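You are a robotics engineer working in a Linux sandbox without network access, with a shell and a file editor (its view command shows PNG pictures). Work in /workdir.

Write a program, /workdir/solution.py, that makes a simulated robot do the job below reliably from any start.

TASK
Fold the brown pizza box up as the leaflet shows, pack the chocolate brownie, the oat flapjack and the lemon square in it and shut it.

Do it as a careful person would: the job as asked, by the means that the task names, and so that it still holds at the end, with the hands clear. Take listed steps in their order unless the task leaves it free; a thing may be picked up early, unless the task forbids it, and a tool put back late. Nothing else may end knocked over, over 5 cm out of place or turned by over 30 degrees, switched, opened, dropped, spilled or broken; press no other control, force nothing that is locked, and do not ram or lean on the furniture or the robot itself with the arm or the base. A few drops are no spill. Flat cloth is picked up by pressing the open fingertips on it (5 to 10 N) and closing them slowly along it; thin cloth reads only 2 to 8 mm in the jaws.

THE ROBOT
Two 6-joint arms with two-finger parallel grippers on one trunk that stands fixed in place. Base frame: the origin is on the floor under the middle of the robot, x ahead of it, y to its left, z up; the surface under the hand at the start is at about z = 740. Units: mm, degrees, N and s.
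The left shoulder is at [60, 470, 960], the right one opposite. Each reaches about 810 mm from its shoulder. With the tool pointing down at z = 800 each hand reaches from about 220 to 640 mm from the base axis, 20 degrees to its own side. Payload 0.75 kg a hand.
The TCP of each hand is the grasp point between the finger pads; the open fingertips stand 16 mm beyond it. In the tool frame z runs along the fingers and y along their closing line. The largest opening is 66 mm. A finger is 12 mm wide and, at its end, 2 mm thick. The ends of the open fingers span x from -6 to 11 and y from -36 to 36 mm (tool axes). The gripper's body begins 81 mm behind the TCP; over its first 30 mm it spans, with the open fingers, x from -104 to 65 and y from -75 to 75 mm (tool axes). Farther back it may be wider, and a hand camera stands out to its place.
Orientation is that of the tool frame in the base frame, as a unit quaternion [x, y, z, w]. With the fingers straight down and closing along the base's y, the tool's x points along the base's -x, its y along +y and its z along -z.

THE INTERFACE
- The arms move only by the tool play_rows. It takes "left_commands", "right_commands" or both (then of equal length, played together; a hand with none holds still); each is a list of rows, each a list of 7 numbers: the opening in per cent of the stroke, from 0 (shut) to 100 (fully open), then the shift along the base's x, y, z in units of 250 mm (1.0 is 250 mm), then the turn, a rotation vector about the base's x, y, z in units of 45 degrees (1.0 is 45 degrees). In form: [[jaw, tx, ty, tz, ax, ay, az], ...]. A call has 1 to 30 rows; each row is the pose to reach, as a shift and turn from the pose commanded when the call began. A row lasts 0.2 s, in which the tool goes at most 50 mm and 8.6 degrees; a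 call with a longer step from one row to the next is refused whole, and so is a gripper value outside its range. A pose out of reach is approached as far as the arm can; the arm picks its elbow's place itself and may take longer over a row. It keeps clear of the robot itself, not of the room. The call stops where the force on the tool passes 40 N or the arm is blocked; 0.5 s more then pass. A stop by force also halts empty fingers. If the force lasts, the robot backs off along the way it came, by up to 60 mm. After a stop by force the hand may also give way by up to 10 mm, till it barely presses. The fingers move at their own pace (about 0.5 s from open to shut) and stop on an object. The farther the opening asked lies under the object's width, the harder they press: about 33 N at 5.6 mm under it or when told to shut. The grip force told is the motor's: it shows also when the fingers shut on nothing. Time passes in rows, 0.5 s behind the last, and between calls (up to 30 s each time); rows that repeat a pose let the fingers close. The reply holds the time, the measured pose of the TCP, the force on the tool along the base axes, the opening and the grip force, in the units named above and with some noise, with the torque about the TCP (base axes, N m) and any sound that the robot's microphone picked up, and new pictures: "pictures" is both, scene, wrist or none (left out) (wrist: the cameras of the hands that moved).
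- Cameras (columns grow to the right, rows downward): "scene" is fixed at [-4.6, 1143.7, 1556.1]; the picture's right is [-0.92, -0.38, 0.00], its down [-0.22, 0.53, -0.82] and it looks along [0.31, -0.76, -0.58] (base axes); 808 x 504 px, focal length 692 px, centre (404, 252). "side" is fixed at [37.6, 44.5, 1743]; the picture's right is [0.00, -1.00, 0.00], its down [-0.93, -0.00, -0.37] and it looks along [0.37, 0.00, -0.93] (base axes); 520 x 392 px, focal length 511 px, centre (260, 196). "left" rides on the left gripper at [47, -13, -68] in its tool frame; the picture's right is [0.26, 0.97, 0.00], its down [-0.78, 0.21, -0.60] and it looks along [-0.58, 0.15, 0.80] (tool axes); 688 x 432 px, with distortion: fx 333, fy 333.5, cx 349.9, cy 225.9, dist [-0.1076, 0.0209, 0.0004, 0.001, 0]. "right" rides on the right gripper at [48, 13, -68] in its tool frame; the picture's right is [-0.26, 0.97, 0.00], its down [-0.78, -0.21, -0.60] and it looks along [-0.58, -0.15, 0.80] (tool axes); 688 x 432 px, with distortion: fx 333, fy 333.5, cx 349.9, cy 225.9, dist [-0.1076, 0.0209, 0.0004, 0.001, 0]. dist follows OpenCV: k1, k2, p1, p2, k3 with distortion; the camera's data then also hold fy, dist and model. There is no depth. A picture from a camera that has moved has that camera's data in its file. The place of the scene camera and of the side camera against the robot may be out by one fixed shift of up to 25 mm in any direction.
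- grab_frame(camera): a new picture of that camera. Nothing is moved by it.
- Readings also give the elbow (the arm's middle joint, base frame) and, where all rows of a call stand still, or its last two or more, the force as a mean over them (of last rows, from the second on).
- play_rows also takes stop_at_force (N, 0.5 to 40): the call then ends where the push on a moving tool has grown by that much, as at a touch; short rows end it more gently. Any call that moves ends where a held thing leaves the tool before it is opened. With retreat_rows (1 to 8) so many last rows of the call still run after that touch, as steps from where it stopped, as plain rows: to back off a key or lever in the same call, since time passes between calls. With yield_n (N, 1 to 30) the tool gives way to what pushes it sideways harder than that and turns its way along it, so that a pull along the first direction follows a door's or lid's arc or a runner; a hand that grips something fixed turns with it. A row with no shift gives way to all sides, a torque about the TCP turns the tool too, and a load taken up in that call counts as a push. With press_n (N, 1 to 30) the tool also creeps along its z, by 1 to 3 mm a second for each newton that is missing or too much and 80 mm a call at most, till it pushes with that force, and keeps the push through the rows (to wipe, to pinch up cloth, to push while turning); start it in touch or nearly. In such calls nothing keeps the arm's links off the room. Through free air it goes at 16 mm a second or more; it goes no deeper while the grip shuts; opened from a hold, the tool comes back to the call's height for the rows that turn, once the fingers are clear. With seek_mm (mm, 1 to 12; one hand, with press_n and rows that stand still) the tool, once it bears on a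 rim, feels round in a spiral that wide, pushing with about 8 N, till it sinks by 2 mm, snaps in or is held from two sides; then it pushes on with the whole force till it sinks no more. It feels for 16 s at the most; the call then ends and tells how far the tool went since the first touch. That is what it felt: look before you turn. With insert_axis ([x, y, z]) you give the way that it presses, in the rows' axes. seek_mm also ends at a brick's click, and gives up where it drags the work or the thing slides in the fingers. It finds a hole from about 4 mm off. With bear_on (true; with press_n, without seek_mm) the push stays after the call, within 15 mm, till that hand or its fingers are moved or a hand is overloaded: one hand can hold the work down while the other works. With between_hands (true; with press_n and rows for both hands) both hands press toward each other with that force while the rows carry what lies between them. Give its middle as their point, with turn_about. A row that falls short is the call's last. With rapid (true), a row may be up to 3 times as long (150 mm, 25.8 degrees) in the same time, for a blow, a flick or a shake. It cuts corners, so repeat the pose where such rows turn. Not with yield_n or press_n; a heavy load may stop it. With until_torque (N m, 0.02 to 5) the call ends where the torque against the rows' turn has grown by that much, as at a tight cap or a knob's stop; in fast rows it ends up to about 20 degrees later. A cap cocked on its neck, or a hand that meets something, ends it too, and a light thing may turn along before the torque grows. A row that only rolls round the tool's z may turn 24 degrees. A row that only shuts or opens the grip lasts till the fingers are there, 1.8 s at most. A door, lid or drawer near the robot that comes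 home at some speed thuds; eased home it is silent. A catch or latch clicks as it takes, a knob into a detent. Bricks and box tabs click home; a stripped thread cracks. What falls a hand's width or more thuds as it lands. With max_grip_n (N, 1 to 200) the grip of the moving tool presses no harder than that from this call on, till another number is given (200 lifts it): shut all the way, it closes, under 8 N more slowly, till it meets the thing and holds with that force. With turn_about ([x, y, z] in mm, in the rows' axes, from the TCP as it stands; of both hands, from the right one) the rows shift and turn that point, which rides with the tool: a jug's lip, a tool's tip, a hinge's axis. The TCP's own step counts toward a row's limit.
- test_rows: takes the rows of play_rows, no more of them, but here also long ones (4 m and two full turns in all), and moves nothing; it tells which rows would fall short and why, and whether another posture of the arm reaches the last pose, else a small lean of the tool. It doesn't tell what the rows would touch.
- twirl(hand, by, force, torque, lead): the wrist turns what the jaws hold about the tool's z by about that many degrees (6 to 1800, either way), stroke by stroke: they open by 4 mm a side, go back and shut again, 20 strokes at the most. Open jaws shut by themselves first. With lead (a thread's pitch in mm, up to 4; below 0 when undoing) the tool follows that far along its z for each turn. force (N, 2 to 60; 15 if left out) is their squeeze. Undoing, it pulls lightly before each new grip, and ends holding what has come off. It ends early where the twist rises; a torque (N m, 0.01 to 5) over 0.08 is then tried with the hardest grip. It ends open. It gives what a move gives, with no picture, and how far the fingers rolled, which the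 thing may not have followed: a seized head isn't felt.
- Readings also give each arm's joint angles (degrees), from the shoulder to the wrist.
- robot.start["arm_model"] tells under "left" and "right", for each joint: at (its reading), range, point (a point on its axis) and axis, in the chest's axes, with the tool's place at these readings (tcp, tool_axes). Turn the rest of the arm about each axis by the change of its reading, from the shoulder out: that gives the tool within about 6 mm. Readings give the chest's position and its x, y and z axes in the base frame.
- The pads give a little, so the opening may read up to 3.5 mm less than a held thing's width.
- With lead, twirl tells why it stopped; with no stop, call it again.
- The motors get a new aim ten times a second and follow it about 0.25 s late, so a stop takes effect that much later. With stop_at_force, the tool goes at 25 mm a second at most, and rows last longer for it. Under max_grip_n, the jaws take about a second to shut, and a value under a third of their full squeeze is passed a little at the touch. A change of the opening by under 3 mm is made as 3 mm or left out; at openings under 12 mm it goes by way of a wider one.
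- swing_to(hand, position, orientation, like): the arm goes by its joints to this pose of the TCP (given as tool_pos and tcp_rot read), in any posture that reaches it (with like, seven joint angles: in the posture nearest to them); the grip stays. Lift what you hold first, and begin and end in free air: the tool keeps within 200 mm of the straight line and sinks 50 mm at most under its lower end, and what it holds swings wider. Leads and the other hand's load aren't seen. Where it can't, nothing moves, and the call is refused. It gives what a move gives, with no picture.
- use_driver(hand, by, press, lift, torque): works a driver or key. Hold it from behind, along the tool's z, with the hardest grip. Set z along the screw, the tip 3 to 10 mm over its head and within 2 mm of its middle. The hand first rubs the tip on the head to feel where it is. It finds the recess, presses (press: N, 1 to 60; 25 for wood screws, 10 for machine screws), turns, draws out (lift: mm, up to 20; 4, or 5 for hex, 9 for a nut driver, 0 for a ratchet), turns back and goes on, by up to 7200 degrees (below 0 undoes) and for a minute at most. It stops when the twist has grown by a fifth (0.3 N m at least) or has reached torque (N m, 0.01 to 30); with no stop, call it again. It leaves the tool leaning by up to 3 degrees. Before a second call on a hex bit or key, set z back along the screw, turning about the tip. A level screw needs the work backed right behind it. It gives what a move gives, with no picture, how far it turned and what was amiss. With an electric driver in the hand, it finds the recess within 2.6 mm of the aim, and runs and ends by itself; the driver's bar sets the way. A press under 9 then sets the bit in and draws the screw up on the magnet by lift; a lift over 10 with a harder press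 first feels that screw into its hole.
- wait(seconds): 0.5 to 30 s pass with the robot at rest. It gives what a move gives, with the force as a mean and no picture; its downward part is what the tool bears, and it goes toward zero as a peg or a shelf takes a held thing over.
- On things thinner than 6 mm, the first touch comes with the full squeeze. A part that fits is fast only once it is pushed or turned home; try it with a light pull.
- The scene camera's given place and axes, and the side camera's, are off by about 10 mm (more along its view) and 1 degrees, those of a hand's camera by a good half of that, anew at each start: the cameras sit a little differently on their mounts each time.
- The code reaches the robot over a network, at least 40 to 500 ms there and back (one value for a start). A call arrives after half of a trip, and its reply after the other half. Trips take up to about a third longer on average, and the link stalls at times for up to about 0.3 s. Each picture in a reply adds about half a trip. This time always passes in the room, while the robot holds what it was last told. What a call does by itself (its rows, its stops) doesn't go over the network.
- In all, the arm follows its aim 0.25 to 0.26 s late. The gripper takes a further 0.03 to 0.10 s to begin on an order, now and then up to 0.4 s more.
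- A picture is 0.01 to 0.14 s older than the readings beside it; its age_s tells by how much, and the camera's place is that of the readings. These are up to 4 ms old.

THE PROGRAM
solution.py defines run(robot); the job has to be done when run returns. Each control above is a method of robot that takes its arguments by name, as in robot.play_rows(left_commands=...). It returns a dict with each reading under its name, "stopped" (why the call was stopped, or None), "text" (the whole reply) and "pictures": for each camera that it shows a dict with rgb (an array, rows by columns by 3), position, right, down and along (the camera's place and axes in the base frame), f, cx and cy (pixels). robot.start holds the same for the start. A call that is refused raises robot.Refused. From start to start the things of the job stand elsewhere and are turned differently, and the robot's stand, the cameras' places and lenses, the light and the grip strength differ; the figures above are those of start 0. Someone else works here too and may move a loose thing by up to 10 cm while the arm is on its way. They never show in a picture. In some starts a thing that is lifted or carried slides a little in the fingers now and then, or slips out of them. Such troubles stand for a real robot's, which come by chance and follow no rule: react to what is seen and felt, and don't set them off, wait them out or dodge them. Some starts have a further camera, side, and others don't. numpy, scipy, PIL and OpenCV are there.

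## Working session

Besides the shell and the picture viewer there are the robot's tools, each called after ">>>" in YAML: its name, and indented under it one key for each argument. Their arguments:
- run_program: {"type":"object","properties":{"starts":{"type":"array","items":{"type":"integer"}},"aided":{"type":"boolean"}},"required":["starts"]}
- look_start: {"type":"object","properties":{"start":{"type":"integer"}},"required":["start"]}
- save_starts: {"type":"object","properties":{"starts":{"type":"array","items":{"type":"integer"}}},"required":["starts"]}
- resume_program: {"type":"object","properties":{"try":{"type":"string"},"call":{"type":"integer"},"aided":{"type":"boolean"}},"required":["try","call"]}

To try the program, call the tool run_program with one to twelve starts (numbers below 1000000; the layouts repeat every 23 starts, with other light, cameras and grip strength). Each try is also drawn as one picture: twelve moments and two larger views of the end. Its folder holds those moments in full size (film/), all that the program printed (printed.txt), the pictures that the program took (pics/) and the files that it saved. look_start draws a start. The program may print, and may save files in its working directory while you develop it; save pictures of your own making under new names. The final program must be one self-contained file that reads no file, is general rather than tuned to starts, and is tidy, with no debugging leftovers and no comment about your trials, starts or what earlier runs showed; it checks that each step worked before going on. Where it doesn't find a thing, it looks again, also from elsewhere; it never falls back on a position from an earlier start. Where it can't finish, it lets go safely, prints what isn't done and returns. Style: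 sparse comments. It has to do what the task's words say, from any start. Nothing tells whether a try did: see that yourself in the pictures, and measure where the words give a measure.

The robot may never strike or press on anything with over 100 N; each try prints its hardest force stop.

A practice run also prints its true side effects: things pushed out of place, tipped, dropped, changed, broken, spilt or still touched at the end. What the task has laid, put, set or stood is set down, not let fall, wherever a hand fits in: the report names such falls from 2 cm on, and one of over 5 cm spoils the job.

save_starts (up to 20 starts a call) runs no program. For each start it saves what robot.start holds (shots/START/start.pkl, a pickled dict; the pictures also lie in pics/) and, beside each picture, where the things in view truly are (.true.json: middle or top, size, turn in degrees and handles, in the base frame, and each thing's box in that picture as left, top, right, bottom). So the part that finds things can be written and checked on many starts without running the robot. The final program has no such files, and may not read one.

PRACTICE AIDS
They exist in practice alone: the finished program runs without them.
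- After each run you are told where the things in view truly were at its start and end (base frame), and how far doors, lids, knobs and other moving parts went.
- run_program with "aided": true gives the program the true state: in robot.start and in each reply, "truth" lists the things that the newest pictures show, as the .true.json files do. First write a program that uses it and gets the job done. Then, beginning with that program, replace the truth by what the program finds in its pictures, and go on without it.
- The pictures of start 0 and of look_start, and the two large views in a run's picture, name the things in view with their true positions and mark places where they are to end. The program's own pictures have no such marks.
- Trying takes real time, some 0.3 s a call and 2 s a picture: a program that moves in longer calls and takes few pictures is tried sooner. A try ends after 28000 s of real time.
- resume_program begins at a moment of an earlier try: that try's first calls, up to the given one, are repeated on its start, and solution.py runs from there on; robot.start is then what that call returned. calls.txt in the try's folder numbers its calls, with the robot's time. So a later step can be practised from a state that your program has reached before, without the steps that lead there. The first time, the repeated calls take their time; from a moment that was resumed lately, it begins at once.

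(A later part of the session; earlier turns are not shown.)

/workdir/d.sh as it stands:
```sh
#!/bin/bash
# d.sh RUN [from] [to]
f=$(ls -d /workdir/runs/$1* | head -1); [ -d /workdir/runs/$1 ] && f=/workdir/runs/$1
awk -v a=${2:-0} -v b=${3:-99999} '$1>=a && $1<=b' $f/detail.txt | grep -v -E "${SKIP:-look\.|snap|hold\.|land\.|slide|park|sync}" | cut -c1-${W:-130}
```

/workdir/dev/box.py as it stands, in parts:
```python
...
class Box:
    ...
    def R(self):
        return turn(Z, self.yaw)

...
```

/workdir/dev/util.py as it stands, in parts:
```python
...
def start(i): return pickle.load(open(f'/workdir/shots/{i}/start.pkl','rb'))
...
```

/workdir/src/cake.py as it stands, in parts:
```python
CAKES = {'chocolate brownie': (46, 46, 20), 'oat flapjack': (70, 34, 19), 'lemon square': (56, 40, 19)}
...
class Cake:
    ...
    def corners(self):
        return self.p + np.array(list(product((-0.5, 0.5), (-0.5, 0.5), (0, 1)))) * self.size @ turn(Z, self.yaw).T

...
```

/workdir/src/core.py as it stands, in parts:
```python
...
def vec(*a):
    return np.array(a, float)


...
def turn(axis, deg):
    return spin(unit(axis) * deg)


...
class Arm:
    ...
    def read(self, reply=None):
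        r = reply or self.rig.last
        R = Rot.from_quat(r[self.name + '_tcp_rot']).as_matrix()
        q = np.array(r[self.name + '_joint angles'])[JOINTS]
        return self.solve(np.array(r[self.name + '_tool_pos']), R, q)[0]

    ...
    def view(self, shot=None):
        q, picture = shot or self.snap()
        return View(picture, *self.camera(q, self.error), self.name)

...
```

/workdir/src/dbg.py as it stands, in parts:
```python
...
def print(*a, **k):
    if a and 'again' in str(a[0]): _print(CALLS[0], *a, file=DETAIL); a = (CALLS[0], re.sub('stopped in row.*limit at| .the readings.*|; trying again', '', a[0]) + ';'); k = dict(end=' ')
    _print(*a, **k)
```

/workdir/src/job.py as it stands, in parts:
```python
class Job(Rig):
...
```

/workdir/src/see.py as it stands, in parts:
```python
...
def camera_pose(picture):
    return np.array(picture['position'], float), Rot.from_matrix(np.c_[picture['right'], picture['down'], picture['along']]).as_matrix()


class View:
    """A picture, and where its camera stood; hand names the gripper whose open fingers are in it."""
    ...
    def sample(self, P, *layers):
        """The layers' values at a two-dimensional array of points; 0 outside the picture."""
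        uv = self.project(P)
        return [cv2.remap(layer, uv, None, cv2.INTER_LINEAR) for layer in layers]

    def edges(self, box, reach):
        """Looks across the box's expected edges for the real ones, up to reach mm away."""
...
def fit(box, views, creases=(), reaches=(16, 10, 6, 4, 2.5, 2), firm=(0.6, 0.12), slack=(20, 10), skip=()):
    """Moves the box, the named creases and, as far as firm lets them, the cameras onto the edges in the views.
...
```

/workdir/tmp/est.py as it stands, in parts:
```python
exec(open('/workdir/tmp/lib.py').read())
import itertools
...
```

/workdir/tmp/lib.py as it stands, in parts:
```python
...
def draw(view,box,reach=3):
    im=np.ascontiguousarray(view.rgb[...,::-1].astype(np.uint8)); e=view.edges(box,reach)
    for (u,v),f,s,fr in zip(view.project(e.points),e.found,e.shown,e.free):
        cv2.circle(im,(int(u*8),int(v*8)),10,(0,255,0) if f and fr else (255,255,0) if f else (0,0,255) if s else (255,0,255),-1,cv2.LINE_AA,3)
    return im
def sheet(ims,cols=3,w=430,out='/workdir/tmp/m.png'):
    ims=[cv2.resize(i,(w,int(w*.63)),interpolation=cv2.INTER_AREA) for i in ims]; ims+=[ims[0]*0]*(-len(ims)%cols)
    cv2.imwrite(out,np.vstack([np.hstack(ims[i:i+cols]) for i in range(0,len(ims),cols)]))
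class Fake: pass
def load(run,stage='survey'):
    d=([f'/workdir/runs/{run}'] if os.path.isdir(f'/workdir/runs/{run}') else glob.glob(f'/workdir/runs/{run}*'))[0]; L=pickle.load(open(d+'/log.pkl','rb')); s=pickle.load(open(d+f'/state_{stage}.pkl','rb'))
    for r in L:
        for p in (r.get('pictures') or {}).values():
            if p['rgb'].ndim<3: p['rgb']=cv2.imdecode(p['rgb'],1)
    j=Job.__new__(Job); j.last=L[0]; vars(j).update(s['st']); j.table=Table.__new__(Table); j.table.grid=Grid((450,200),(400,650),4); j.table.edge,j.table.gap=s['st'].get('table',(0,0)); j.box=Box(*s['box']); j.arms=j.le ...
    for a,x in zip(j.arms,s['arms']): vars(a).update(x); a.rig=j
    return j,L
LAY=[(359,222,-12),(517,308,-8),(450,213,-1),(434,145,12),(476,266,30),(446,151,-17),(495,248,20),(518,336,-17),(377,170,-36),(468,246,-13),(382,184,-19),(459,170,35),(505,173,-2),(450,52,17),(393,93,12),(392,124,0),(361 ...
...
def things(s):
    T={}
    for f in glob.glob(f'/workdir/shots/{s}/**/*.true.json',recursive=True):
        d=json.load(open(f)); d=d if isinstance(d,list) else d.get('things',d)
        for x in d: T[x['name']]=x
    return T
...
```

```bash
cd /workdir; SKIP='snap|hold\.|park|sync|gaze|slide\.(move|go)|hover|land\.|leave|touch|stroke' W=130 ./d.sh 100_start45 251 329 | head -50; cat > tmp/tb.py <<'E'
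exec(open('/workdir/tmp/lib.py').read())
ims=[]
for run in sys.argv[1:]:
    s=pickle.load(open(f'/workdir/runs/{run}/state_survey.pkl','rb')); edge,gap=s['st']['table']; T=things(int(run.split('start')[1])%23)
    im=cv2.cvtColor(np.uint8(np.where(gap>0,np.clip(160+gap*2,0,255),40)),cv2.COLOR_GRAY2BGR); im=cv2.resize(im,None,fx=2,fy=2,interpolation=0); low=vec(50,-450)
    for n in CAKES:
        c=Cake(n,vec(*T[n]['centre']),T[n]['yaw']).corners()[::2,:2][[0,1,3,2]]; cv2.polylines(im,[np.int32((c-low)/2+1)],True,(0,0,255))
    cv2.line(im,(int((edge-50)/2),0),(int((edge-50)/2),650),(255,0,0)); cv2.putText(im,run,(5,640),0,.6,(0,128,0),2); ims.append(im[:, :360])
ims+=[ims[0]*0]*(-len(ims)%4)
cv2.imwrite('/workdir/tmp/m.png',cv2.resize(np.vstack([np.hstack(ims[i:i+4]) for i in range(0,len(ims),4)]),None,fx=.7,fy=.7,interpolation=cv2.INTER_AREA))
E
python3 tmp/tb.py 100_start{24,30,31,35,36,43,45} 094_start{1,22,4,11,20}
```

```text
251 see2 True 400,223,1 LFE=90(91) RFE=89(90) LBE=92(90) RBE=91(90)
251 == ears box 400,223,1 LS=87 RS=85 LFE=90 RFE=89 LBE=92 RBE=91
253 see1 True 400,224,1 
263 see1 True 400,227,1 IW=8(8)
272 see1 True 399,231,1 IW=17(16)
276 front_wall.go r[  -3 -219   58] F[-6 -6  3] w0/24
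277 front_wall.move r[   8 -198   18] F[-7 -9 18] w0/25 flap[ 391 -114  755]36
278 front_wall.move r[  -6 -171   31] F[ 0  1 -6] w0/25 flap[ 393 -114  755]36t1 WT=4 IW=17
279 front_wall.move r[  -7 -150   59] F[ 0  1 -5] w0/25
280 front_wall.move r[  -8 -120   81] F[ -9 -10   3] w0/25
281 front_wall.move r[-11 -85  86] F[-10 -13   2] w0/24
282 front_wall.move r[-11 -63  80] F[ -8 -11   3] w0/24
283 front_wall.wait
284 front_wall.move r[   0 -209   67] F[ 9  8 -6] w0/24
291 see2 True 400,231,1 FW=1(0) WT=0(4)
295 front_wall.go r[  -2 -220   58] F[-6 -5  3] w0/26
296 front_wall.move r[   7 -200   17] F[-6 -8 19] w0/26 flap[ 398 -105  753]36t1 squa[333 -61 757]43
297 front_wall.move r[  -6 -170   31] F[ 0  2 -6] w0/26 flap[405 -95 755]35t1
298 front_wall.move r[  -7 -149   60] F[ 1  1 -5] w0/26
299 front_wall.move r[  -8 -120   81] F[-8 -9  2] w0/25
300 front_wall.move r[ -9 -85  86] F[-10 -12   2] w0/26
301 front_wall.move r[-10 -62  80] F[-11 -15   3] w0/25
302 front_wall.wait
303 front_wall.move r[   1 -210   66] F[10  8 -5] w0/26
310 see2 True 401,230,1 FW=1(-0) WT=0(4)
314 front_wall.go r[  -2 -221   57] F[-6 -6  3] w0/26
315 front_wall.move r[   6 -199   15] F[ -7 -11  17] w0/26 flap[410 -88 753]34t1
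316 front_wall.move r[  10 -182   31] F[ 2 -2 -4] w0/25 flap[415 -76 755]33t1 FW=4 WT=9 IW=24
317 front_wall.move r[   4 -157   57] F[ 1 -2 -7] w0/25 FW=21 WT=14 IW=34
318 front_wall.move r[  -4 -123   80] F[ -8 -12   3] w0/26 FW=50 WT=13 IW=32
319 front_wall.move r[ -4 -88  86] F[-10 -13   3] w0/26 FW=76 WT=12 IW=29
320 front_wall.move r[ -5 -65  82] F[-11 -16   5] w0/26 FW=91 WT=13 IW=31
321 front_wall.wait IW=32
322 front_wall.move r[   0 -210   66] F[ 8  7 -5] w0/26 FW=52 WT=5 IW=17
329 see2 True 401,230,1 FW=53(52) WT=0(5)
329 == front_wall box 401,230,1 LS=86 RS=85 FW=53 IW=19 LFE=90 RFE=89 LBE=93(90) RBE=90
```

View /workdir/tmp/m.png

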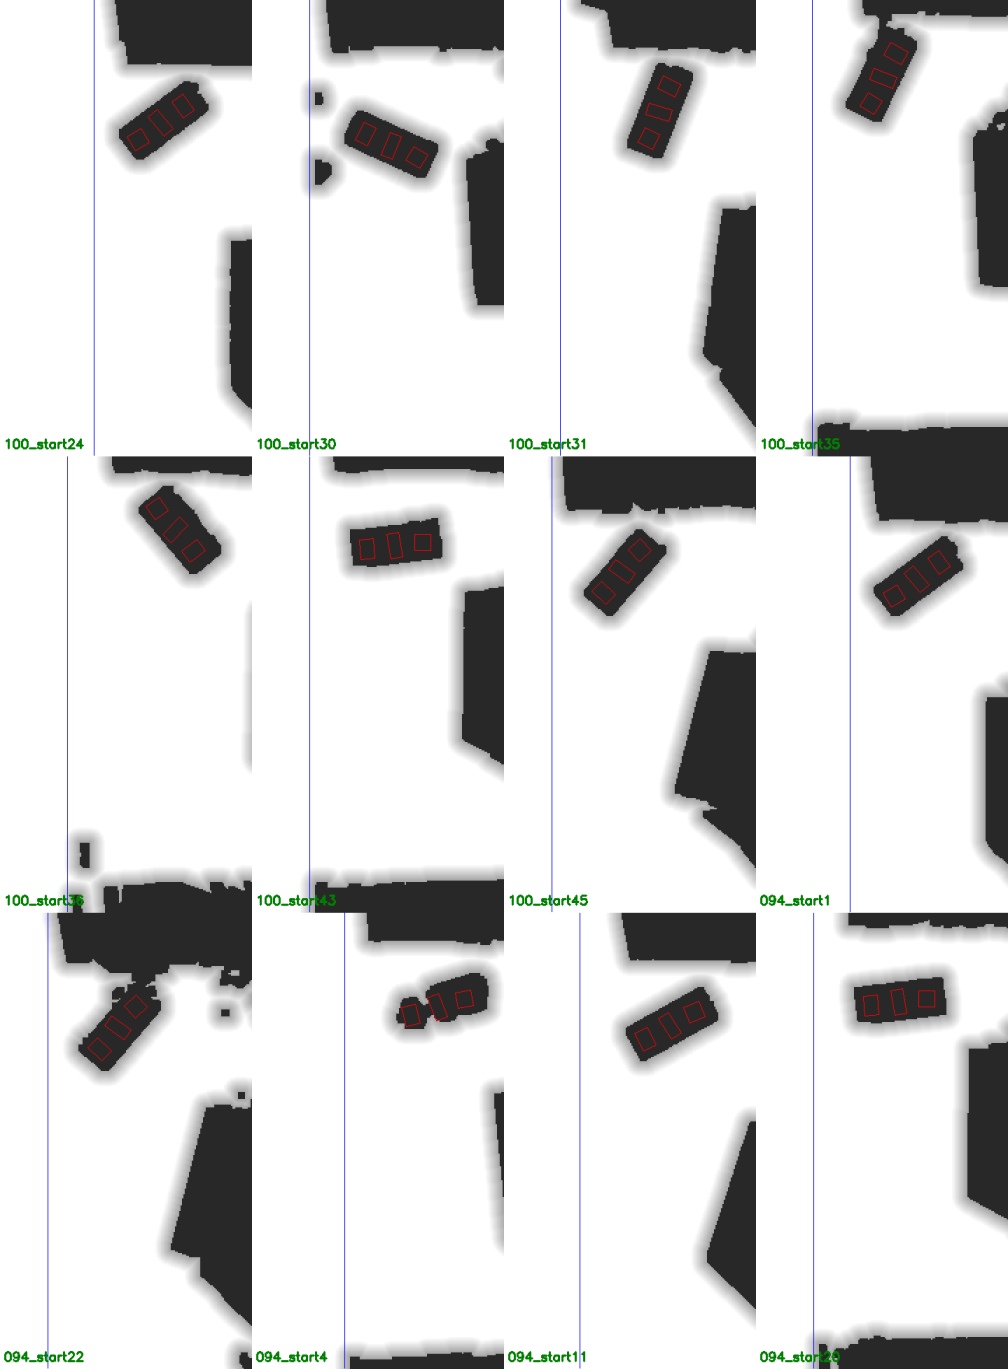

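```bash
cd /workdir; grep -E "squa\[|brow\[|flap\[" runs/100_start30/detail.txt | cut -c1-150 | head; grep -E "squa\[|brow\[|flap\[" runs/094_start22/detail.txt runs/094_start1/detail.txt | cut -c1-150 | head -12; ls runs/100_start45/film | head -20; python3 - <<'E'
import cv2
a=cv2.imread('/workdir/start0/pics/000_scene.png'); b=cv2.imread('/workdir/start0/pics/000_side.png'); print(a.shape,b.shape)
cv2.imwrite('/workdir/tmp/m.png',a)
E
```

```text
1 survey.sync.swing T 518,336,-17 brow[519  -2 758]121 flap[446 -35 757]111 squa[373 -69 757]118
334 front_wall.move r[   6 -200   10] F[-4 -7 12] w0/15 squa[371 -56 757]117t1
335 front_wall.move r[   5 -177   30] F[ 1 -2 -6] w0/16 squa[370 -40 757]118 FW=7 WT=6 IW=28
runs/094_start22/detail.txt:1 survey.sync T 308,284,18 brow[ 436 -184  758]46 flap[ 385 -123  757]36 squa[333 -62 757]43
runs/094_start22/detail.txt:426 front_wall.move r[   2 -203    3] F[-5 -8  6] w0/21 squa[330 -59 757]47
runs/094_start22/detail.txt:427 front_wall.move r[  -1 -175   29] F[ 0 -1 -6] w0/21 squa[322 -54 757]55 FW=8 WT=7 IW=26
runs/094_start1/detail.txt:1 survey.sync T 517,308,-8 brow[443 -53 758]-121 flap[ 507 -101  757]-131 squa[ 571 -149  757]-124
runs/094_start1/detail.txt:338 front_wall.move r[   5 -199   11] F[-6 -7 10] w0/20 brow[446 -48 756]-121t1
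runs/094_start1/detail.txt:339 front_wall.move r[   1 -175   32] F[ 3  0 -6] w0/20 T 406,214,0 brow[449 -44 758]-122 FW=10 WT=5 IW=30
00_0s.png
01_54s.png
02_106s.png
03_197s.png
04_325s.png
05_517s.png
06_795s.png
07_1014s.png
08_1268s.png
09_1594s.png
10_1962s.png
11_2384s.png
(504, 808, 3) (392, 520, 3)
```

View /workdir/tmp/m.png

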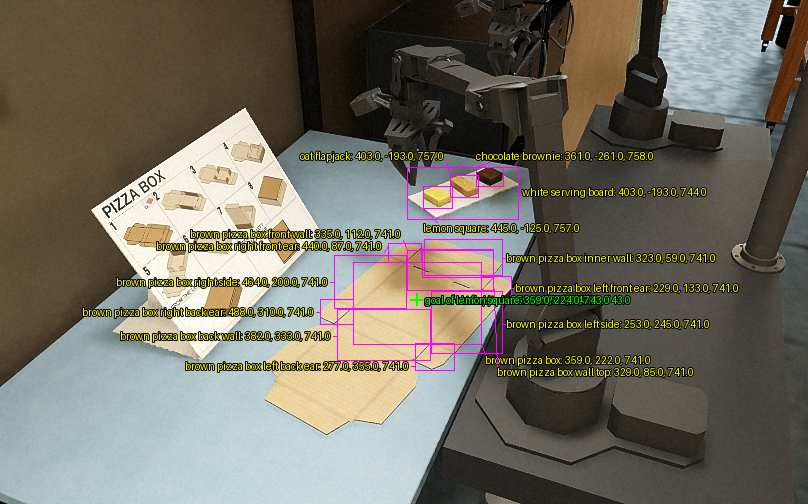

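```bash
cd /workdir; for s in 24 30 31 35 36 43; do echo "-- $s"; awk '/== ears/{f=1} /== wall_top/{print; f=0} f' runs/100_start$s/detail.txt | grep -E "see.* FW=|wall_top|front_wall.wait|FW=(8|9)[0-9]" | cut -c1-110; done
```

```text
-- 24
272 front_wall.move r[ -2 -63  82] F[ -8 -12   3] w0/26 FW=91
273 front_wall.wait IW=36
281 see2 True 402,203,-1 FW=53(52)
282 wall_top.fold_top.go l[  -1 -136  115] F[-10  12   0] w36/0
283 wall_top.fold_top.move l[   1 -115   38] F[ 1 -1  3] w36/0
284 wall_top.fold_top.move l[   1 -113   37] F[ 5 -6  8] w4/33 T 398,208,0 FW=54 WT=15 IW=16
285 wall_top.fold_top.move l[   0 -126   29] F[ 3 -4  9] w2/33 T 399,209,-2 FW=31 WT=92 IW=15
286 wall_top.fold_top.wait T 398,211,-2 FW=28 WT=96
287 wall_top.fold_top.move l[  -2 -122   35] F[-8  7  2] w2/33 T 396,211,-1 FW=38 WT=53 IW=10
288 wall_top.fold_top.move l[  -1 -121   35] F[-2  4  2] w36/0 FW=41 IW=15
289 wall_top.fold_top.move l[  -1 -110  111] F[ 1 -1 -5] w36/0
293 see2 True 400,208,-1 FW=42(41) WT=43(52) IW=24(15)
293 == wall_top box 400,208,-1 LS=90 RS=85 FW=42 WT=43(52) IW=24(15) LFE=90 RFE=90 LBE=93 RBE=90
-- 30
339 front_wall.move r[ -3 -64  83] F[ -8 -14   4] w0/15 FW=88
340 front_wall.wait T 386,223,0 FW=90 IW=36
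348 see2 True 389,220,0 FW=55(51)
349 wall_top.fold_top.go l[  -2 -135  116] F[-8 10 -1] w36/0
350 wall_top.fold_top.move l[   1 -116   39] F[ 1 -1  3] w36/0
351 wall_top.fold_top.move l[   1 -116   39] F[ 1 -2  5] w3/22 T 386,228,0 FW=53 WT=8 RFE=90
352 wall_top.fold_top.move l[   0 -126   28] F[ 2 -2  9] w4/22 T 387,228,0 FW=31 WT=75 IW=30
353 wall_top.fold_top.wait T 386,230,-1 FW=28 WT=86 IW=26 RBE=90
354 wall_top.fold_top.move l[  -1 -124   35] F[-6  5  2] w2/22 T 382,225,1 FW=42 WT=48 IW=12
355 wall_top.fold_top.move l[   0 -122   35] F[-4  5  2] w36/0 T 383,227,1 IW=16
356 wall_top.fold_top.move l[   0 -113  112] F[ 1 -2 -6] w36/0
360 see2 True 385,225,1 FW=41(42) WT=43(47) IW=21(16)
360 == wall_top box 385,225,1 LS=87 RS=87 FW=41 WT=43(47) IW=21(16) LFE=91 RFE=91 LBE=92 RBE=90
-- 31
314 front_wall.move r[ -3 -63  82] F[ -9 -13   4] w0/26 FW=90
315 front_wall.wait
323 see2 True 395,200,-0 FW=55(52) WT=0(13) IW=22(13)
324 wall_top.fold_top.go l[  -2 -136  116] F[-10  15  -1] w37/0
325 wall_top.fold_top.move l[   0 -117   40] F[ 2 -2  3] w37/0
326 wall_top.fold_top.move l[   0 -117   39] F[ 1 -2  6] w2/33 T 398,201,0 WT=18 IW=11
327 wall_top.fold_top.move l[   0 -127   30] F[ 1 -2 11] w4/33 T 398,202,-1 FW=33 WT=77 IW=24
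328 wall_top.fold_top.wait T 396,206,-1 FW=25 WT=100 IW=11
329 wall_top.fold_top.move l[  -2 -123   34] F[-7  8  1] w2/34 T 396,203,-1 FW=39 WT=53 IW=8
330 wall_top.fold_top.move l[  -1 -123   34] F[ 1 -1 -1] w36/0 T 398,203,-1 IW=9
331 wall_top.fold_top.move l[  -1 -113  112] F[ 0 -1 -5] w36/0
335 see2 True 395,205,-1 FW=39(39) WT=44(53) IW=17(9)
335 == wall_top box 395,205,-1 LS=89 RS=85 FW=39 WT=44(53) IW=17(9) LFE=92 RFE=91 LBE=93 RBE=90
-- 35
275 front_wall.move r[ -3 -65  83] F[ -9 -12   3] w0/20 FW=90 RFE=90
276 front_wall.wait
284 see2 True 401,204,1 FW=56(52)
285 wall_top.fold_top.go l[  -1 -135  117] F[-8 12 -1] w36/0
286 wall_top.fold_top.move l[   0 -116   39] F[ 0 -1  2] w36/0
287 wall_top.fold_top.move l[   0 -115   39] F[-1  1  5] w3/25 T 404,213,1 WT=12 IW=18
288 wall_top.fold_top.move l[   1 -127   29] F[ 3 -2  9] w3/25 T 403,212,2 FW=33 WT=83 IW=23
289 wall_top.fold_top.wait T 402,214,1 FW=28 WT=91 IW=20
290 wall_top.fold_top.move l[  -1 -124   34] F[-6  7  2] w2/25 T 400,212,2 FW=40 WT=51 IW=11
291 wall_top.fold_top.move l[   0 -122   34] F[-7  7  2] w36/0 FW=41 IW=15
292 wall_top.fold_top.move l[  -1 -114  111] F[ 2 -1 -4] w36/0
296 see2 True 397,208,2 FW=41(41) WT=46(51) IW=21(15)
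296 == wall_top box 397,208,2 LS=88 RS=85 FW=41 WT=46(51) IW=21(15) LFE=91 RFE=87 LBE=92 RBE=90
-- 36
338 front_wall.move r[ -4 -61  81] F[ -9 -11   4] w0/26 FW=89
339 front_wall.wait FW=90
347 see2 True 400,204,1 FW=54(52) WT=0(11) IW=25(16)
348 wall_top.fold_top.go l[  -1 -137  116] F[-8 12  0] w36/0
349 wall_top.fold_top.move l[  -1 -118   40] F[ 1 -1  2] w36/0
350 wall_top.fold_top.move l[  -1 -118   38] F[ 0 -1  5] w3/33 T 393,201,1 WT=22 IW=9
351 wall_top.fold_top.move l[  -2 -128   27] F[ 3 -3  8] w2/33 T 392,203,1 FW=30 WT=100 IW=8 LBE=90
352 wall_top.fold_top.wait T 392,205,0 FW=26 WT=101
353 wall_top.fold_top.move l[  -2 -123   34] F[-8  7  2] w2/33 T 391,205,1 FW=39 WT=53
354 wall_top.fold_top.move l[  -1 -122   34] F[-7  7  2] w36/0 IW=12
355 wall_top.fold_top.move l[   0 -113  111] F[ 1 -1 -5] w36/0
359 see2 True 398,209,2 FW=40(40) WT=56(53) IW=7(12)
359 == wall_top box 398,209,2 LS=84 RS=85 FW=40 WT=56(53) IW=7(12) LFE=91 RFE=90 LBE=92 RBE=91
-- 43
315 front_wall.move r[ -3 -62  81] F[ -8 -13   3] w0/20 FW=90
316 front_wall.wait WT=17 IW=31
324 see2 True 402,200,1 FW=53(52) WT=0(7) IW=22(18)
325 wall_top.fold_top.go l[  -2 -139  115] F[-10  13  -1] w37/0
326 wall_top.fold_top.move l[   0 -119   39] F[ 1 -1  2] w37/0
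327 wall_top.fold_top.move l[   0 -118   37] F[ 0 -1  5] w3/26 T 400,203,1 WT=19 IW=13 RBE=90
328 wall_top.fold_top.move l[  -2 -128   26] F[ 1 -3  7] w2/26 T 399,205,1 FW=28 WT=97
329 wall_top.fold_top.wait T 398,208,0 FW=25 WT=100
330 wall_top.fold_top.move l[  -2 -124   34] F[-7  7  2] w2/26 T 396,205,1 FW=39 WT=52 IW=10
331 wall_top.fold_top.move l[  -2 -124   34] F[ 3 -4  0] w36/0 T 396,206,1 IW=13
332 wall_top.fold_top.move l[   0 -113  111] F[ 1 -1 -5] w36/0
336 see2 True 398,204,1 FW=39(39) WT=53(52) IW=11(13)
336 == wall_top box 398,204,1 LS=87 RS=87 FW=39 WT=53 IW=11 LFE=91 RFE=90 LBE=92 RBE=91
```

```bash
cd /workdir; grep -E " cal " runs/100_start29/detail.txt | cut -c1-200 | head -14; ls -la runs/100_start29/ | head -20
```

```text
60 cal [15, 4] 1.0 [-0.3  0.2 -0.4 -0.2  0.   4.2  1.3 -3.   0.1] [ 0.4  0.3 -0.5 -2.3 -0.2  1.4 -1.3  3.  -0. ]
60 cal [15, 4] 1.0 [-0.3  0.2 -0.4 -0.2  0.   4.2  1.4 -2.6  0.1] [ 0.4  0.3 -0.5 -2.2 -0.2  1.5 -1.4  2.6 -0.1]
60 cal [15, 4] 1.0 [-0.3  0.2 -0.3 -0.2  0.   4.2  1.3 -2.9  0.1] [ 0.4  0.3 -0.5 -2.3 -0.2  1.5 -1.3  2.9 -0. ]
60 cal [15, 4] 1.0 [-0.3  0.2 -0.3 -0.2  0.   4.2  1.4 -2.5  0. ] [ 0.4  0.3 -0.5 -2.2 -0.2  1.5 -1.4  2.5 -0.1]
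116 cal [15, 6] 1.0 [-0.1  0.2 -0.4 -0.2  0.   4.2  1.3 -1.3  0.5] [ 0.5 -0.1 -0.2 -2.3 -0.4  1.7 -1.3  1.3 -0.3]
116 cal [15, 5] 1.0 [-0.1  0.2 -0.3 -0.2  0.   4.2  1.3 -1.2  0.5] [ 0.5 -0.  -0.1 -2.3 -0.4  1.7 -1.3  1.2 -0.2]
116 cal [15, 5] 1.0 [-0.1  0.2 -0.3 -0.2 -0.   4.2  1.2 -1.6  0.7] [ 0.5 -0.1 -0.1 -2.3 -0.5  1.7 -1.2  1.6 -0.2]
116 cal [15, 5] 1.0 [-0.1  0.2 -0.3 -0.2  0.   4.2  1.2 -1.3  0.6] [ 0.5 -0.1 -0.1 -2.3 -0.5  1.7 -1.2  1.3 -0.2]
172 cal [15, 6] 1.0 [-0.2  0.2 -0.4 -0.2  0.   4.2  1.2 -2.1  0.1] [ 0.4  0.  -0.1 -2.3 -0.5  1.5 -1.2  2.1 -0.1]
172 cal [15, 6] 1.0 [-0.2  0.2 -0.3 -0.2  0.   4.2  1.3 -2.   0.1] [ 0.4  0.1 -0.1 -2.3 -0.4  1.6 -1.3  2.  -0.2]
172 cal [15, 6] 1.0 [-0.1  0.2 -0.3 -0.2  0.   4.2  1.2 -1.8  0.1] [ 0.5  0.1 -0.1 -2.3 -0.5  1.6 -1.2  1.8 -0.2]
172 cal [15, 6] 1.0 [-0.1  0.2 -0.3 -0.2  0.   4.2  1.2 -1.8 -0. ] [ 0.5  0.1 -0.1 -2.3 -0.5  1.6 -1.2  1.8 -0.2]
232 cal [15, 5] 1.0 [-0.1  0.2 -0.3 -0.3  0.   4.2  1.3 -2.1  0. ] [ 0.4  0.4 -0.7 -2.3 -0.1  1.5 -1.3  2.1  0. ]
232 cal [15, 5] 1.0 [-0.1  0.2 -0.3 -0.2  0.   4.3  1.2 -1.8 -0. ] [ 0.4  0.4 -0.6 -2.3 -0.1  1.6 -1.2  1.8 -0.1]
total 88208
drwxr-xr-x   4 agent agent     4096 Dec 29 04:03 .
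drwxr-xr-x 138 agent agent     4096 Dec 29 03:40 ..
-rw-r--r--   1 agent agent    11408 Jan  1  1970 calls.txt
-rw-r--r--   1 agent agent    32262 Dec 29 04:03 detail.txt
drwxr-xr-x   2 agent agent     4096 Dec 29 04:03 film
-rw-r--r--   1 agent agent  1372209 Jan  1  1970 film.png
-rw-r--r--   1 agent agent 88769557 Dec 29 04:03 log.pkl
drwxr-xr-x   2 agent agent    20480 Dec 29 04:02 pics
-rw-r--r--   1 agent agent      146 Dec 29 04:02 printed.txt
-rw-r--r--   1 agent agent    92780 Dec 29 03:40 solution.py
```

```bash
cd /workdir; cat > tmp/sv.py <<'E'
exec(open('/workdir/tmp/lib.py').read())
run=sys.argv[1]; L=pickle.load(open(f'/workdir/runs/{run}/log.pkl','rb')); L=[r for r in L if r.get('n',0)<=60]
for r in L:
    for p in (r.get('pictures') or {}).values():
        if p['rgb'].ndim<3: p['rgb']=cv2.imdecode(p['rgb'],1)
pickle.dump(L,open(f'/workdir/tmp/{run}.pkl','wb'))
r=Fake(); r.start=L[0]; j=Job(r); j.right.error[:9]=[0.4,0.3,-0.5,-2.3,-0.2,1.4,-1.3,3,0]; box=Box(495,247,20)
ims=[]
for x in L[1:]:
    if 'right' in (x.get('pictures') or {}):
        v=j.right.view((j.right.read(x),x['pictures']['right']))
        seen,met,H=fit(box,[v],reaches=(25,16,10,6,4,2.5,2),firm=(20,8),slack=(1e-3,1e-3)); print(round(met,2),v.p.round(),end='; '); ims.append(draw(v,seen))
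sheet(ims[:12],3,430)
E
python3 tmp/sv.py 100_start29
```

```text
0.7 [ 348. -227.  987.]; 0.75 [ 244. -139. 1014.]; 0.98 [ 391. -111.  985.]; 0.96 [ 460. -169. 1034.]; 0.56 [390. -75. 988.]; 0.85 [ 364.   -4. 1044.]; 0.8 [427. -92. 985.]; 0.61 [ 225.   71. 1043.]; 0.95 [245.  31. 992.]; 1.0 [ 254.    2. 1041.]; 0.46 [258. -61. 966.]; 
```

View /workdir/tmp/m.png

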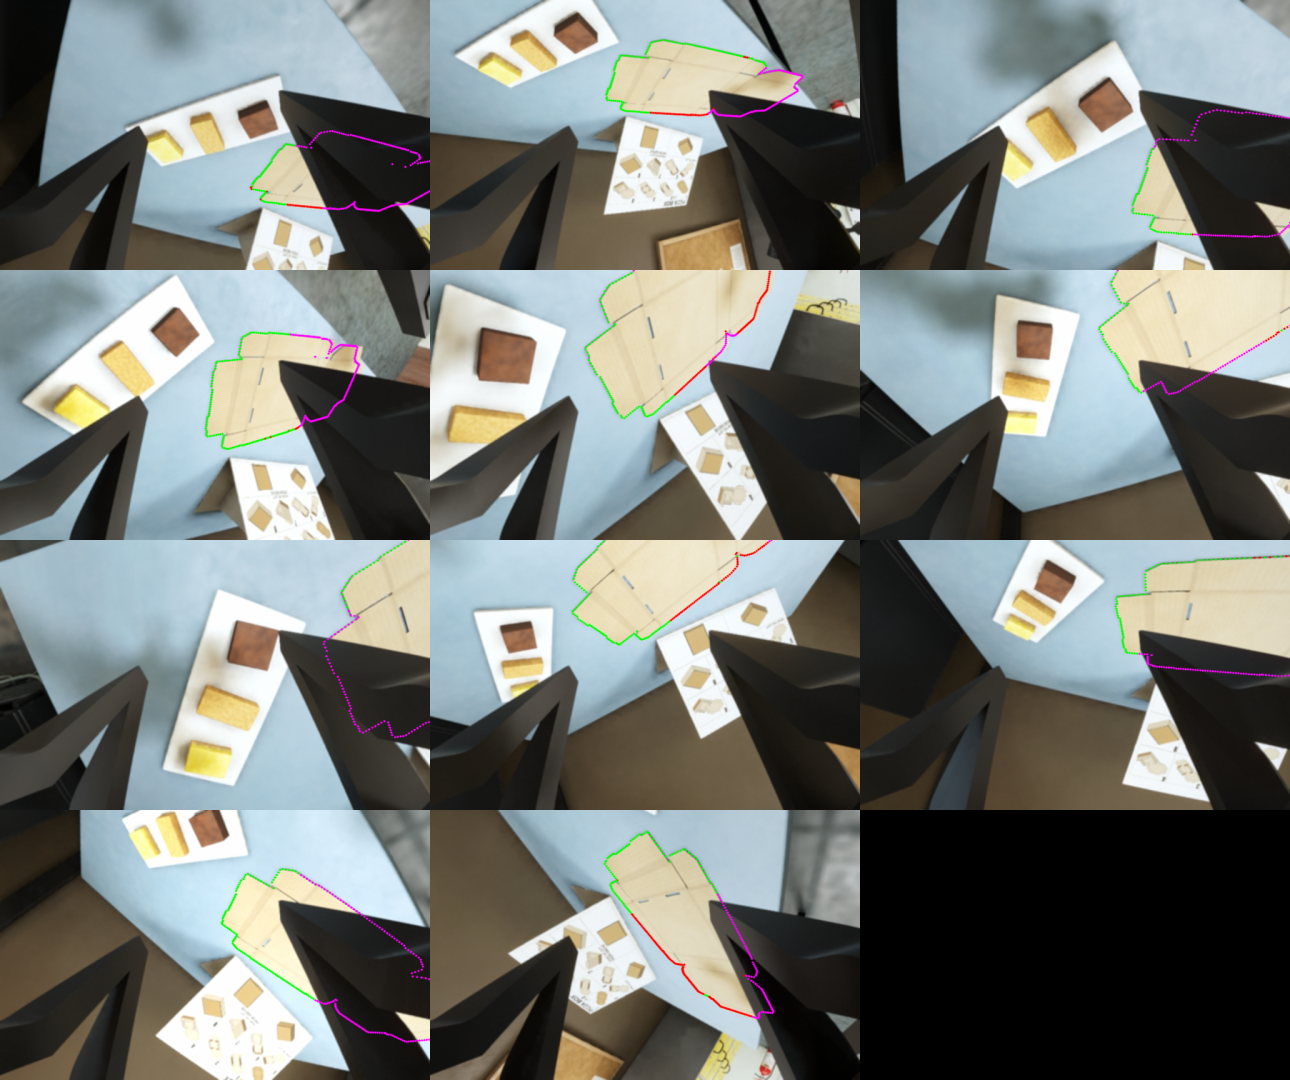

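```bash
cd /workdir; cat > tmp/sv2.py <<'E'
exec(open('/workdir/tmp/lib.py').read())
L=pickle.load(open('/workdir/tmp/100_start29.pkl','rb'))
r=Fake(); r.start=L[0]; j=Job(r); j.right.error[:9]=[0.4,0.3,-0.5,-2.3,-0.2,1.4,-1.3,3,0]; j.left.error[:9]=[-0.3,0.2,-0.4,-0.2,0,4.2,1.3,-3,0.1]; box=Box(495,247,20)
for a in j.arms[::-1]:
  for x in [x for x in L[1:] if a.name in (x.get('pictures') or {})][:11 if a is j.right else 3]:
        v=a.view((a.read(x),x['pictures'][a.name]))
        seen,met,H=fit(box,[v],reaches=(25,16,10,6,4,2.5,2),firm=(20,8),slack=(1e-3,1e-3)); e=v.edges(seen,3)
        px=e.noise/0.6
        ti,rgb=v.sample(np.array([e.points-3*px[:,None]*e.normals,e.points+3*px[:,None]*e.normals]),v.tint,v.rgb)
        bad=e.shown&~e.found; good=e.shown&e.found
        print(a.name,round(met,2),'good',np.median(ti[:,good],1),np.median(rgb[0,good],0),'bad',bad.sum(),*((np.median(ti[:,bad],1),np.median(rgb[0,bad],0),np.median(rgb[1,bad],0),np.median(px[bad]).round(1)) if bad.any() else ()))
E
python3 tmp/sv2.py
```

```text
right 0.7 good [ 0.22 -0.17] [223.94 211.54 176.65] bad 28 [ 0.15 -0.1 ] [230.29 222.56 197.54] [204.02 219.68 225.54] 1.8
right 0.75 good [ 0.23 -0.16] [227.16 214.97 178.97] bad 44 [ 0.15 -0.14] [233.77 226.25 201.01] [200.36 221.18 233.16] 2.0
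right 0.98 good [ 0.23 -0.17] [226.39 213.99 178.06] bad 1 [ 0.17 -0.1 ] [230.39 221.15 193.49] [201.7  218.   224.44] 1.3
right 0.96 good [ 0.24 -0.15] [235.15 221.51 182.7 ] bad 6 [ 0.17 -0.02] [242.39 232.85 203.74] [223.75 230.77 227.69] 1.8
right 0.56 good [ 0.23 -0.17] [230.33 217.75 181.46] bad 73 [0.15 0.04] [232.31 224.86 199.24] [222.95 223.3  213.8 ] 1.7
right 0.85 good [ 0.23 -0.17] [239.62 226.55 188.82] bad 9 [ 0.15 -0.1 ] [236.36 228.14 202.33] [207.31 224.17 231.49] 1.3
right 0.8 good [ 0.21 -0.14] [225.86 213.99 180.53] bad 0
right 0.61 good [ 0.23 -0.17] [233.05 220.56 183.38] bad 62 [ 0.15 -0.12] [236.88 228.72 202.79] [205.7  223.25 233.15] 1.6
right 0.95 good [ 0.23 -0.17] [224.83 212.12 177.55] bad 4 [ 0.18 -0.16] [222.43 213.08 184.73] [188.11 208.24 221.27] 1.2
right 1.0 good [ 0.28 -0.16] [253.95 241.63 201.92] bad 0
right 0.46 good [ 0.23 -0.17] [219.73 207.03 171.7 ] bad 113 [ 0.15 -0.1 ] [225.89 217.91 192.79] [200.29 216.11 222.58] 1.9
left 1.0 good [ 0.27 -0.25] [201.16 192.4  150.54] bad 0
left 1.01 good [ 0.23 -0.24] [191.3  186.63 150.39] bad 0
left 1.01 good [ 0.22 -0.24] [209.86 205.34 167.32] bad 0
```

```bash
cd /workdir; ls shots | wc -l; cat > tmp/tint.py <<'E'
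exec(open('/workdir/tmp/lib.py').read())
for s in sorted(map(int,os.listdir('/workdir/shots'))):
    st=pickle.load(open(f'/workdir/shots/{s}/start.pkl','rb')); box=Box(*LAY[s%23]); out=[]
    T=things(s); f=vec(*T['oat flapjack']['centre'][:2],748); R=turn(Z,T['oat flapjack']['yaw']+4)
    for n in ('scene','side','left','right'):
        if n not in st['pictures']: out.append(' '*17); continue
        p=st['pictures'][n]; v=View(p,*camera_pose(p),n if n in('left','right') else None)
        G=np.array([[box(x,y,3) for x in range(-70,71,10)] for y in range(-150,280,10)]); G2=np.array([[box(x,y,0) for x in (150,160,170,-150,-160)] for y in range(-150,280,10)])
        G3=np.array([[f+R@vec(x,y,0) for x in (-40,-20,0,20,40)] for y in (-40,40,-38,38)])
        m=[]
        for g in (G,G2,G3):
            t,c=v.sample(g,v.tint,v.clear); m.append(np.median(t[c>.99]) if (c>.99).sum()>8 else np.nan)
        out.append(' '.join(f'{100*a:4.0f}' for a in m)+'   ')
    print(f'{s:3d}',*out)
E
python3 tmp/tint.py 2>/dev/null | head -70
```

```text
40
  0   37  -11   75      43  -10   43      51   -4  nan      54  nan    8   
  1   33  -15   63      39   -8   23      34  -12  nan      41  nan   37   
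  2   36  -16   46      31  -19    2      44  -10  nan      39  nan    9   
  3   33    1   21      44   -7   33      60    4  nan      40  nan   13   
  4   40  -11   10      42   -3   81      44  -11  nan     nan  nan  nan   
  5   36  -13   69      45  -12   14      44    2  nan      36  nan   10   
  6   33   -7    8      47   -8   32      41  -12  nan     nan  nan  nan   
  7   32  -19    2      37  -18    4      43  -12   12     nan   -8   13   
  8   35  -11   43      45   -5   79      41  -12  nan      41   -7    5   
  9   42  -15   47      39  -12   77      44  -13  nan      37   -7   62   
 10   38    8    9      33  -19   85      32  -17  nan      33  nan    6   
 11   46   -2   17      39   -8   10      40  -10  nan      30  -14   11   
 12   40  -11   21      46  -10   67      45   37   13     nan  nan   13   
 13   40   -6   21      37  -11    8      42   -4  nan      30  -10    5   
 14   41  -17    8      47  -13   10      54  -10  nan      37  nan    7   
 15   33    2   13      38  -15    8      51   -9  nan      37  nan    5   
 16   41    3   12      38   -7    8      43  -15  nan      41  nan   34   
 17   36  -12   12      24  -17    0      27  -23  nan      32  -14    0   
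 18   30  -14   26      26  -12    2      42   -3  nan      23  -15   -1   
 19   30  -16   86      44   -3   16      36  -13  nan      38  nan   18   
 20   36  -16   77      42  -13    9      55   -5   21     nan  nan    1   
 21   43  -14   28      44  -13   10      44  -21  nan      45  nan   61   
 22   41   12  103      32  -14   18      38  -20  nan      31  nan   10   
 23   40  -17   45      34  -21    6      36  -18  nan      38  -10   11   
 24   35   35   52      30  -14    3      42  -10  nan      49  nan   47   
 25   30  -13   64      36   -9   14      44   -8  nan      34  nan    0   
 26   44   -7   25      36  -14    9      41  -16  nan      28  -14   57   
 27   23  -18    4      43   -6   15      36  -17  nan     nan  -17    5   
 28   38   -3   64      31   -5   24      40  -13  nan      36  -11   31   
 29   32   -9   71      33   -1   54      23  -24  nan      28  -16   -0   
 30   33  -18   37      42  -12    6      48  -12    9      53  nan    4   
 31   36   -8  nan      42  -13   10      50  -13  nan      49  nan   18   
 32   42  -11   76      40  -19   53      41  -16  nan      55  nan   80   
 33   39  -12   11      34   -6    9      41  -19  nan     nan  -15    1   
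 34   25   -3    1      37  -12   23      35  -14  nan     nan  nan  nan   
 35   45  -14   11      43  -12   11      48   16   14      41  nan    8   
 36   36  -10   10      36  -11   10      33  -19  nan      41  nan   26   
 37   32   -2  nan      23  -13    3      45   -0  nan      28  nan    1   
 38   63   13   38      37  -11   15      47   -9  nan      36  nan    7   
 39   36  -15   45      34  -20   18      47   -9  nan     nan   -8    5   
```

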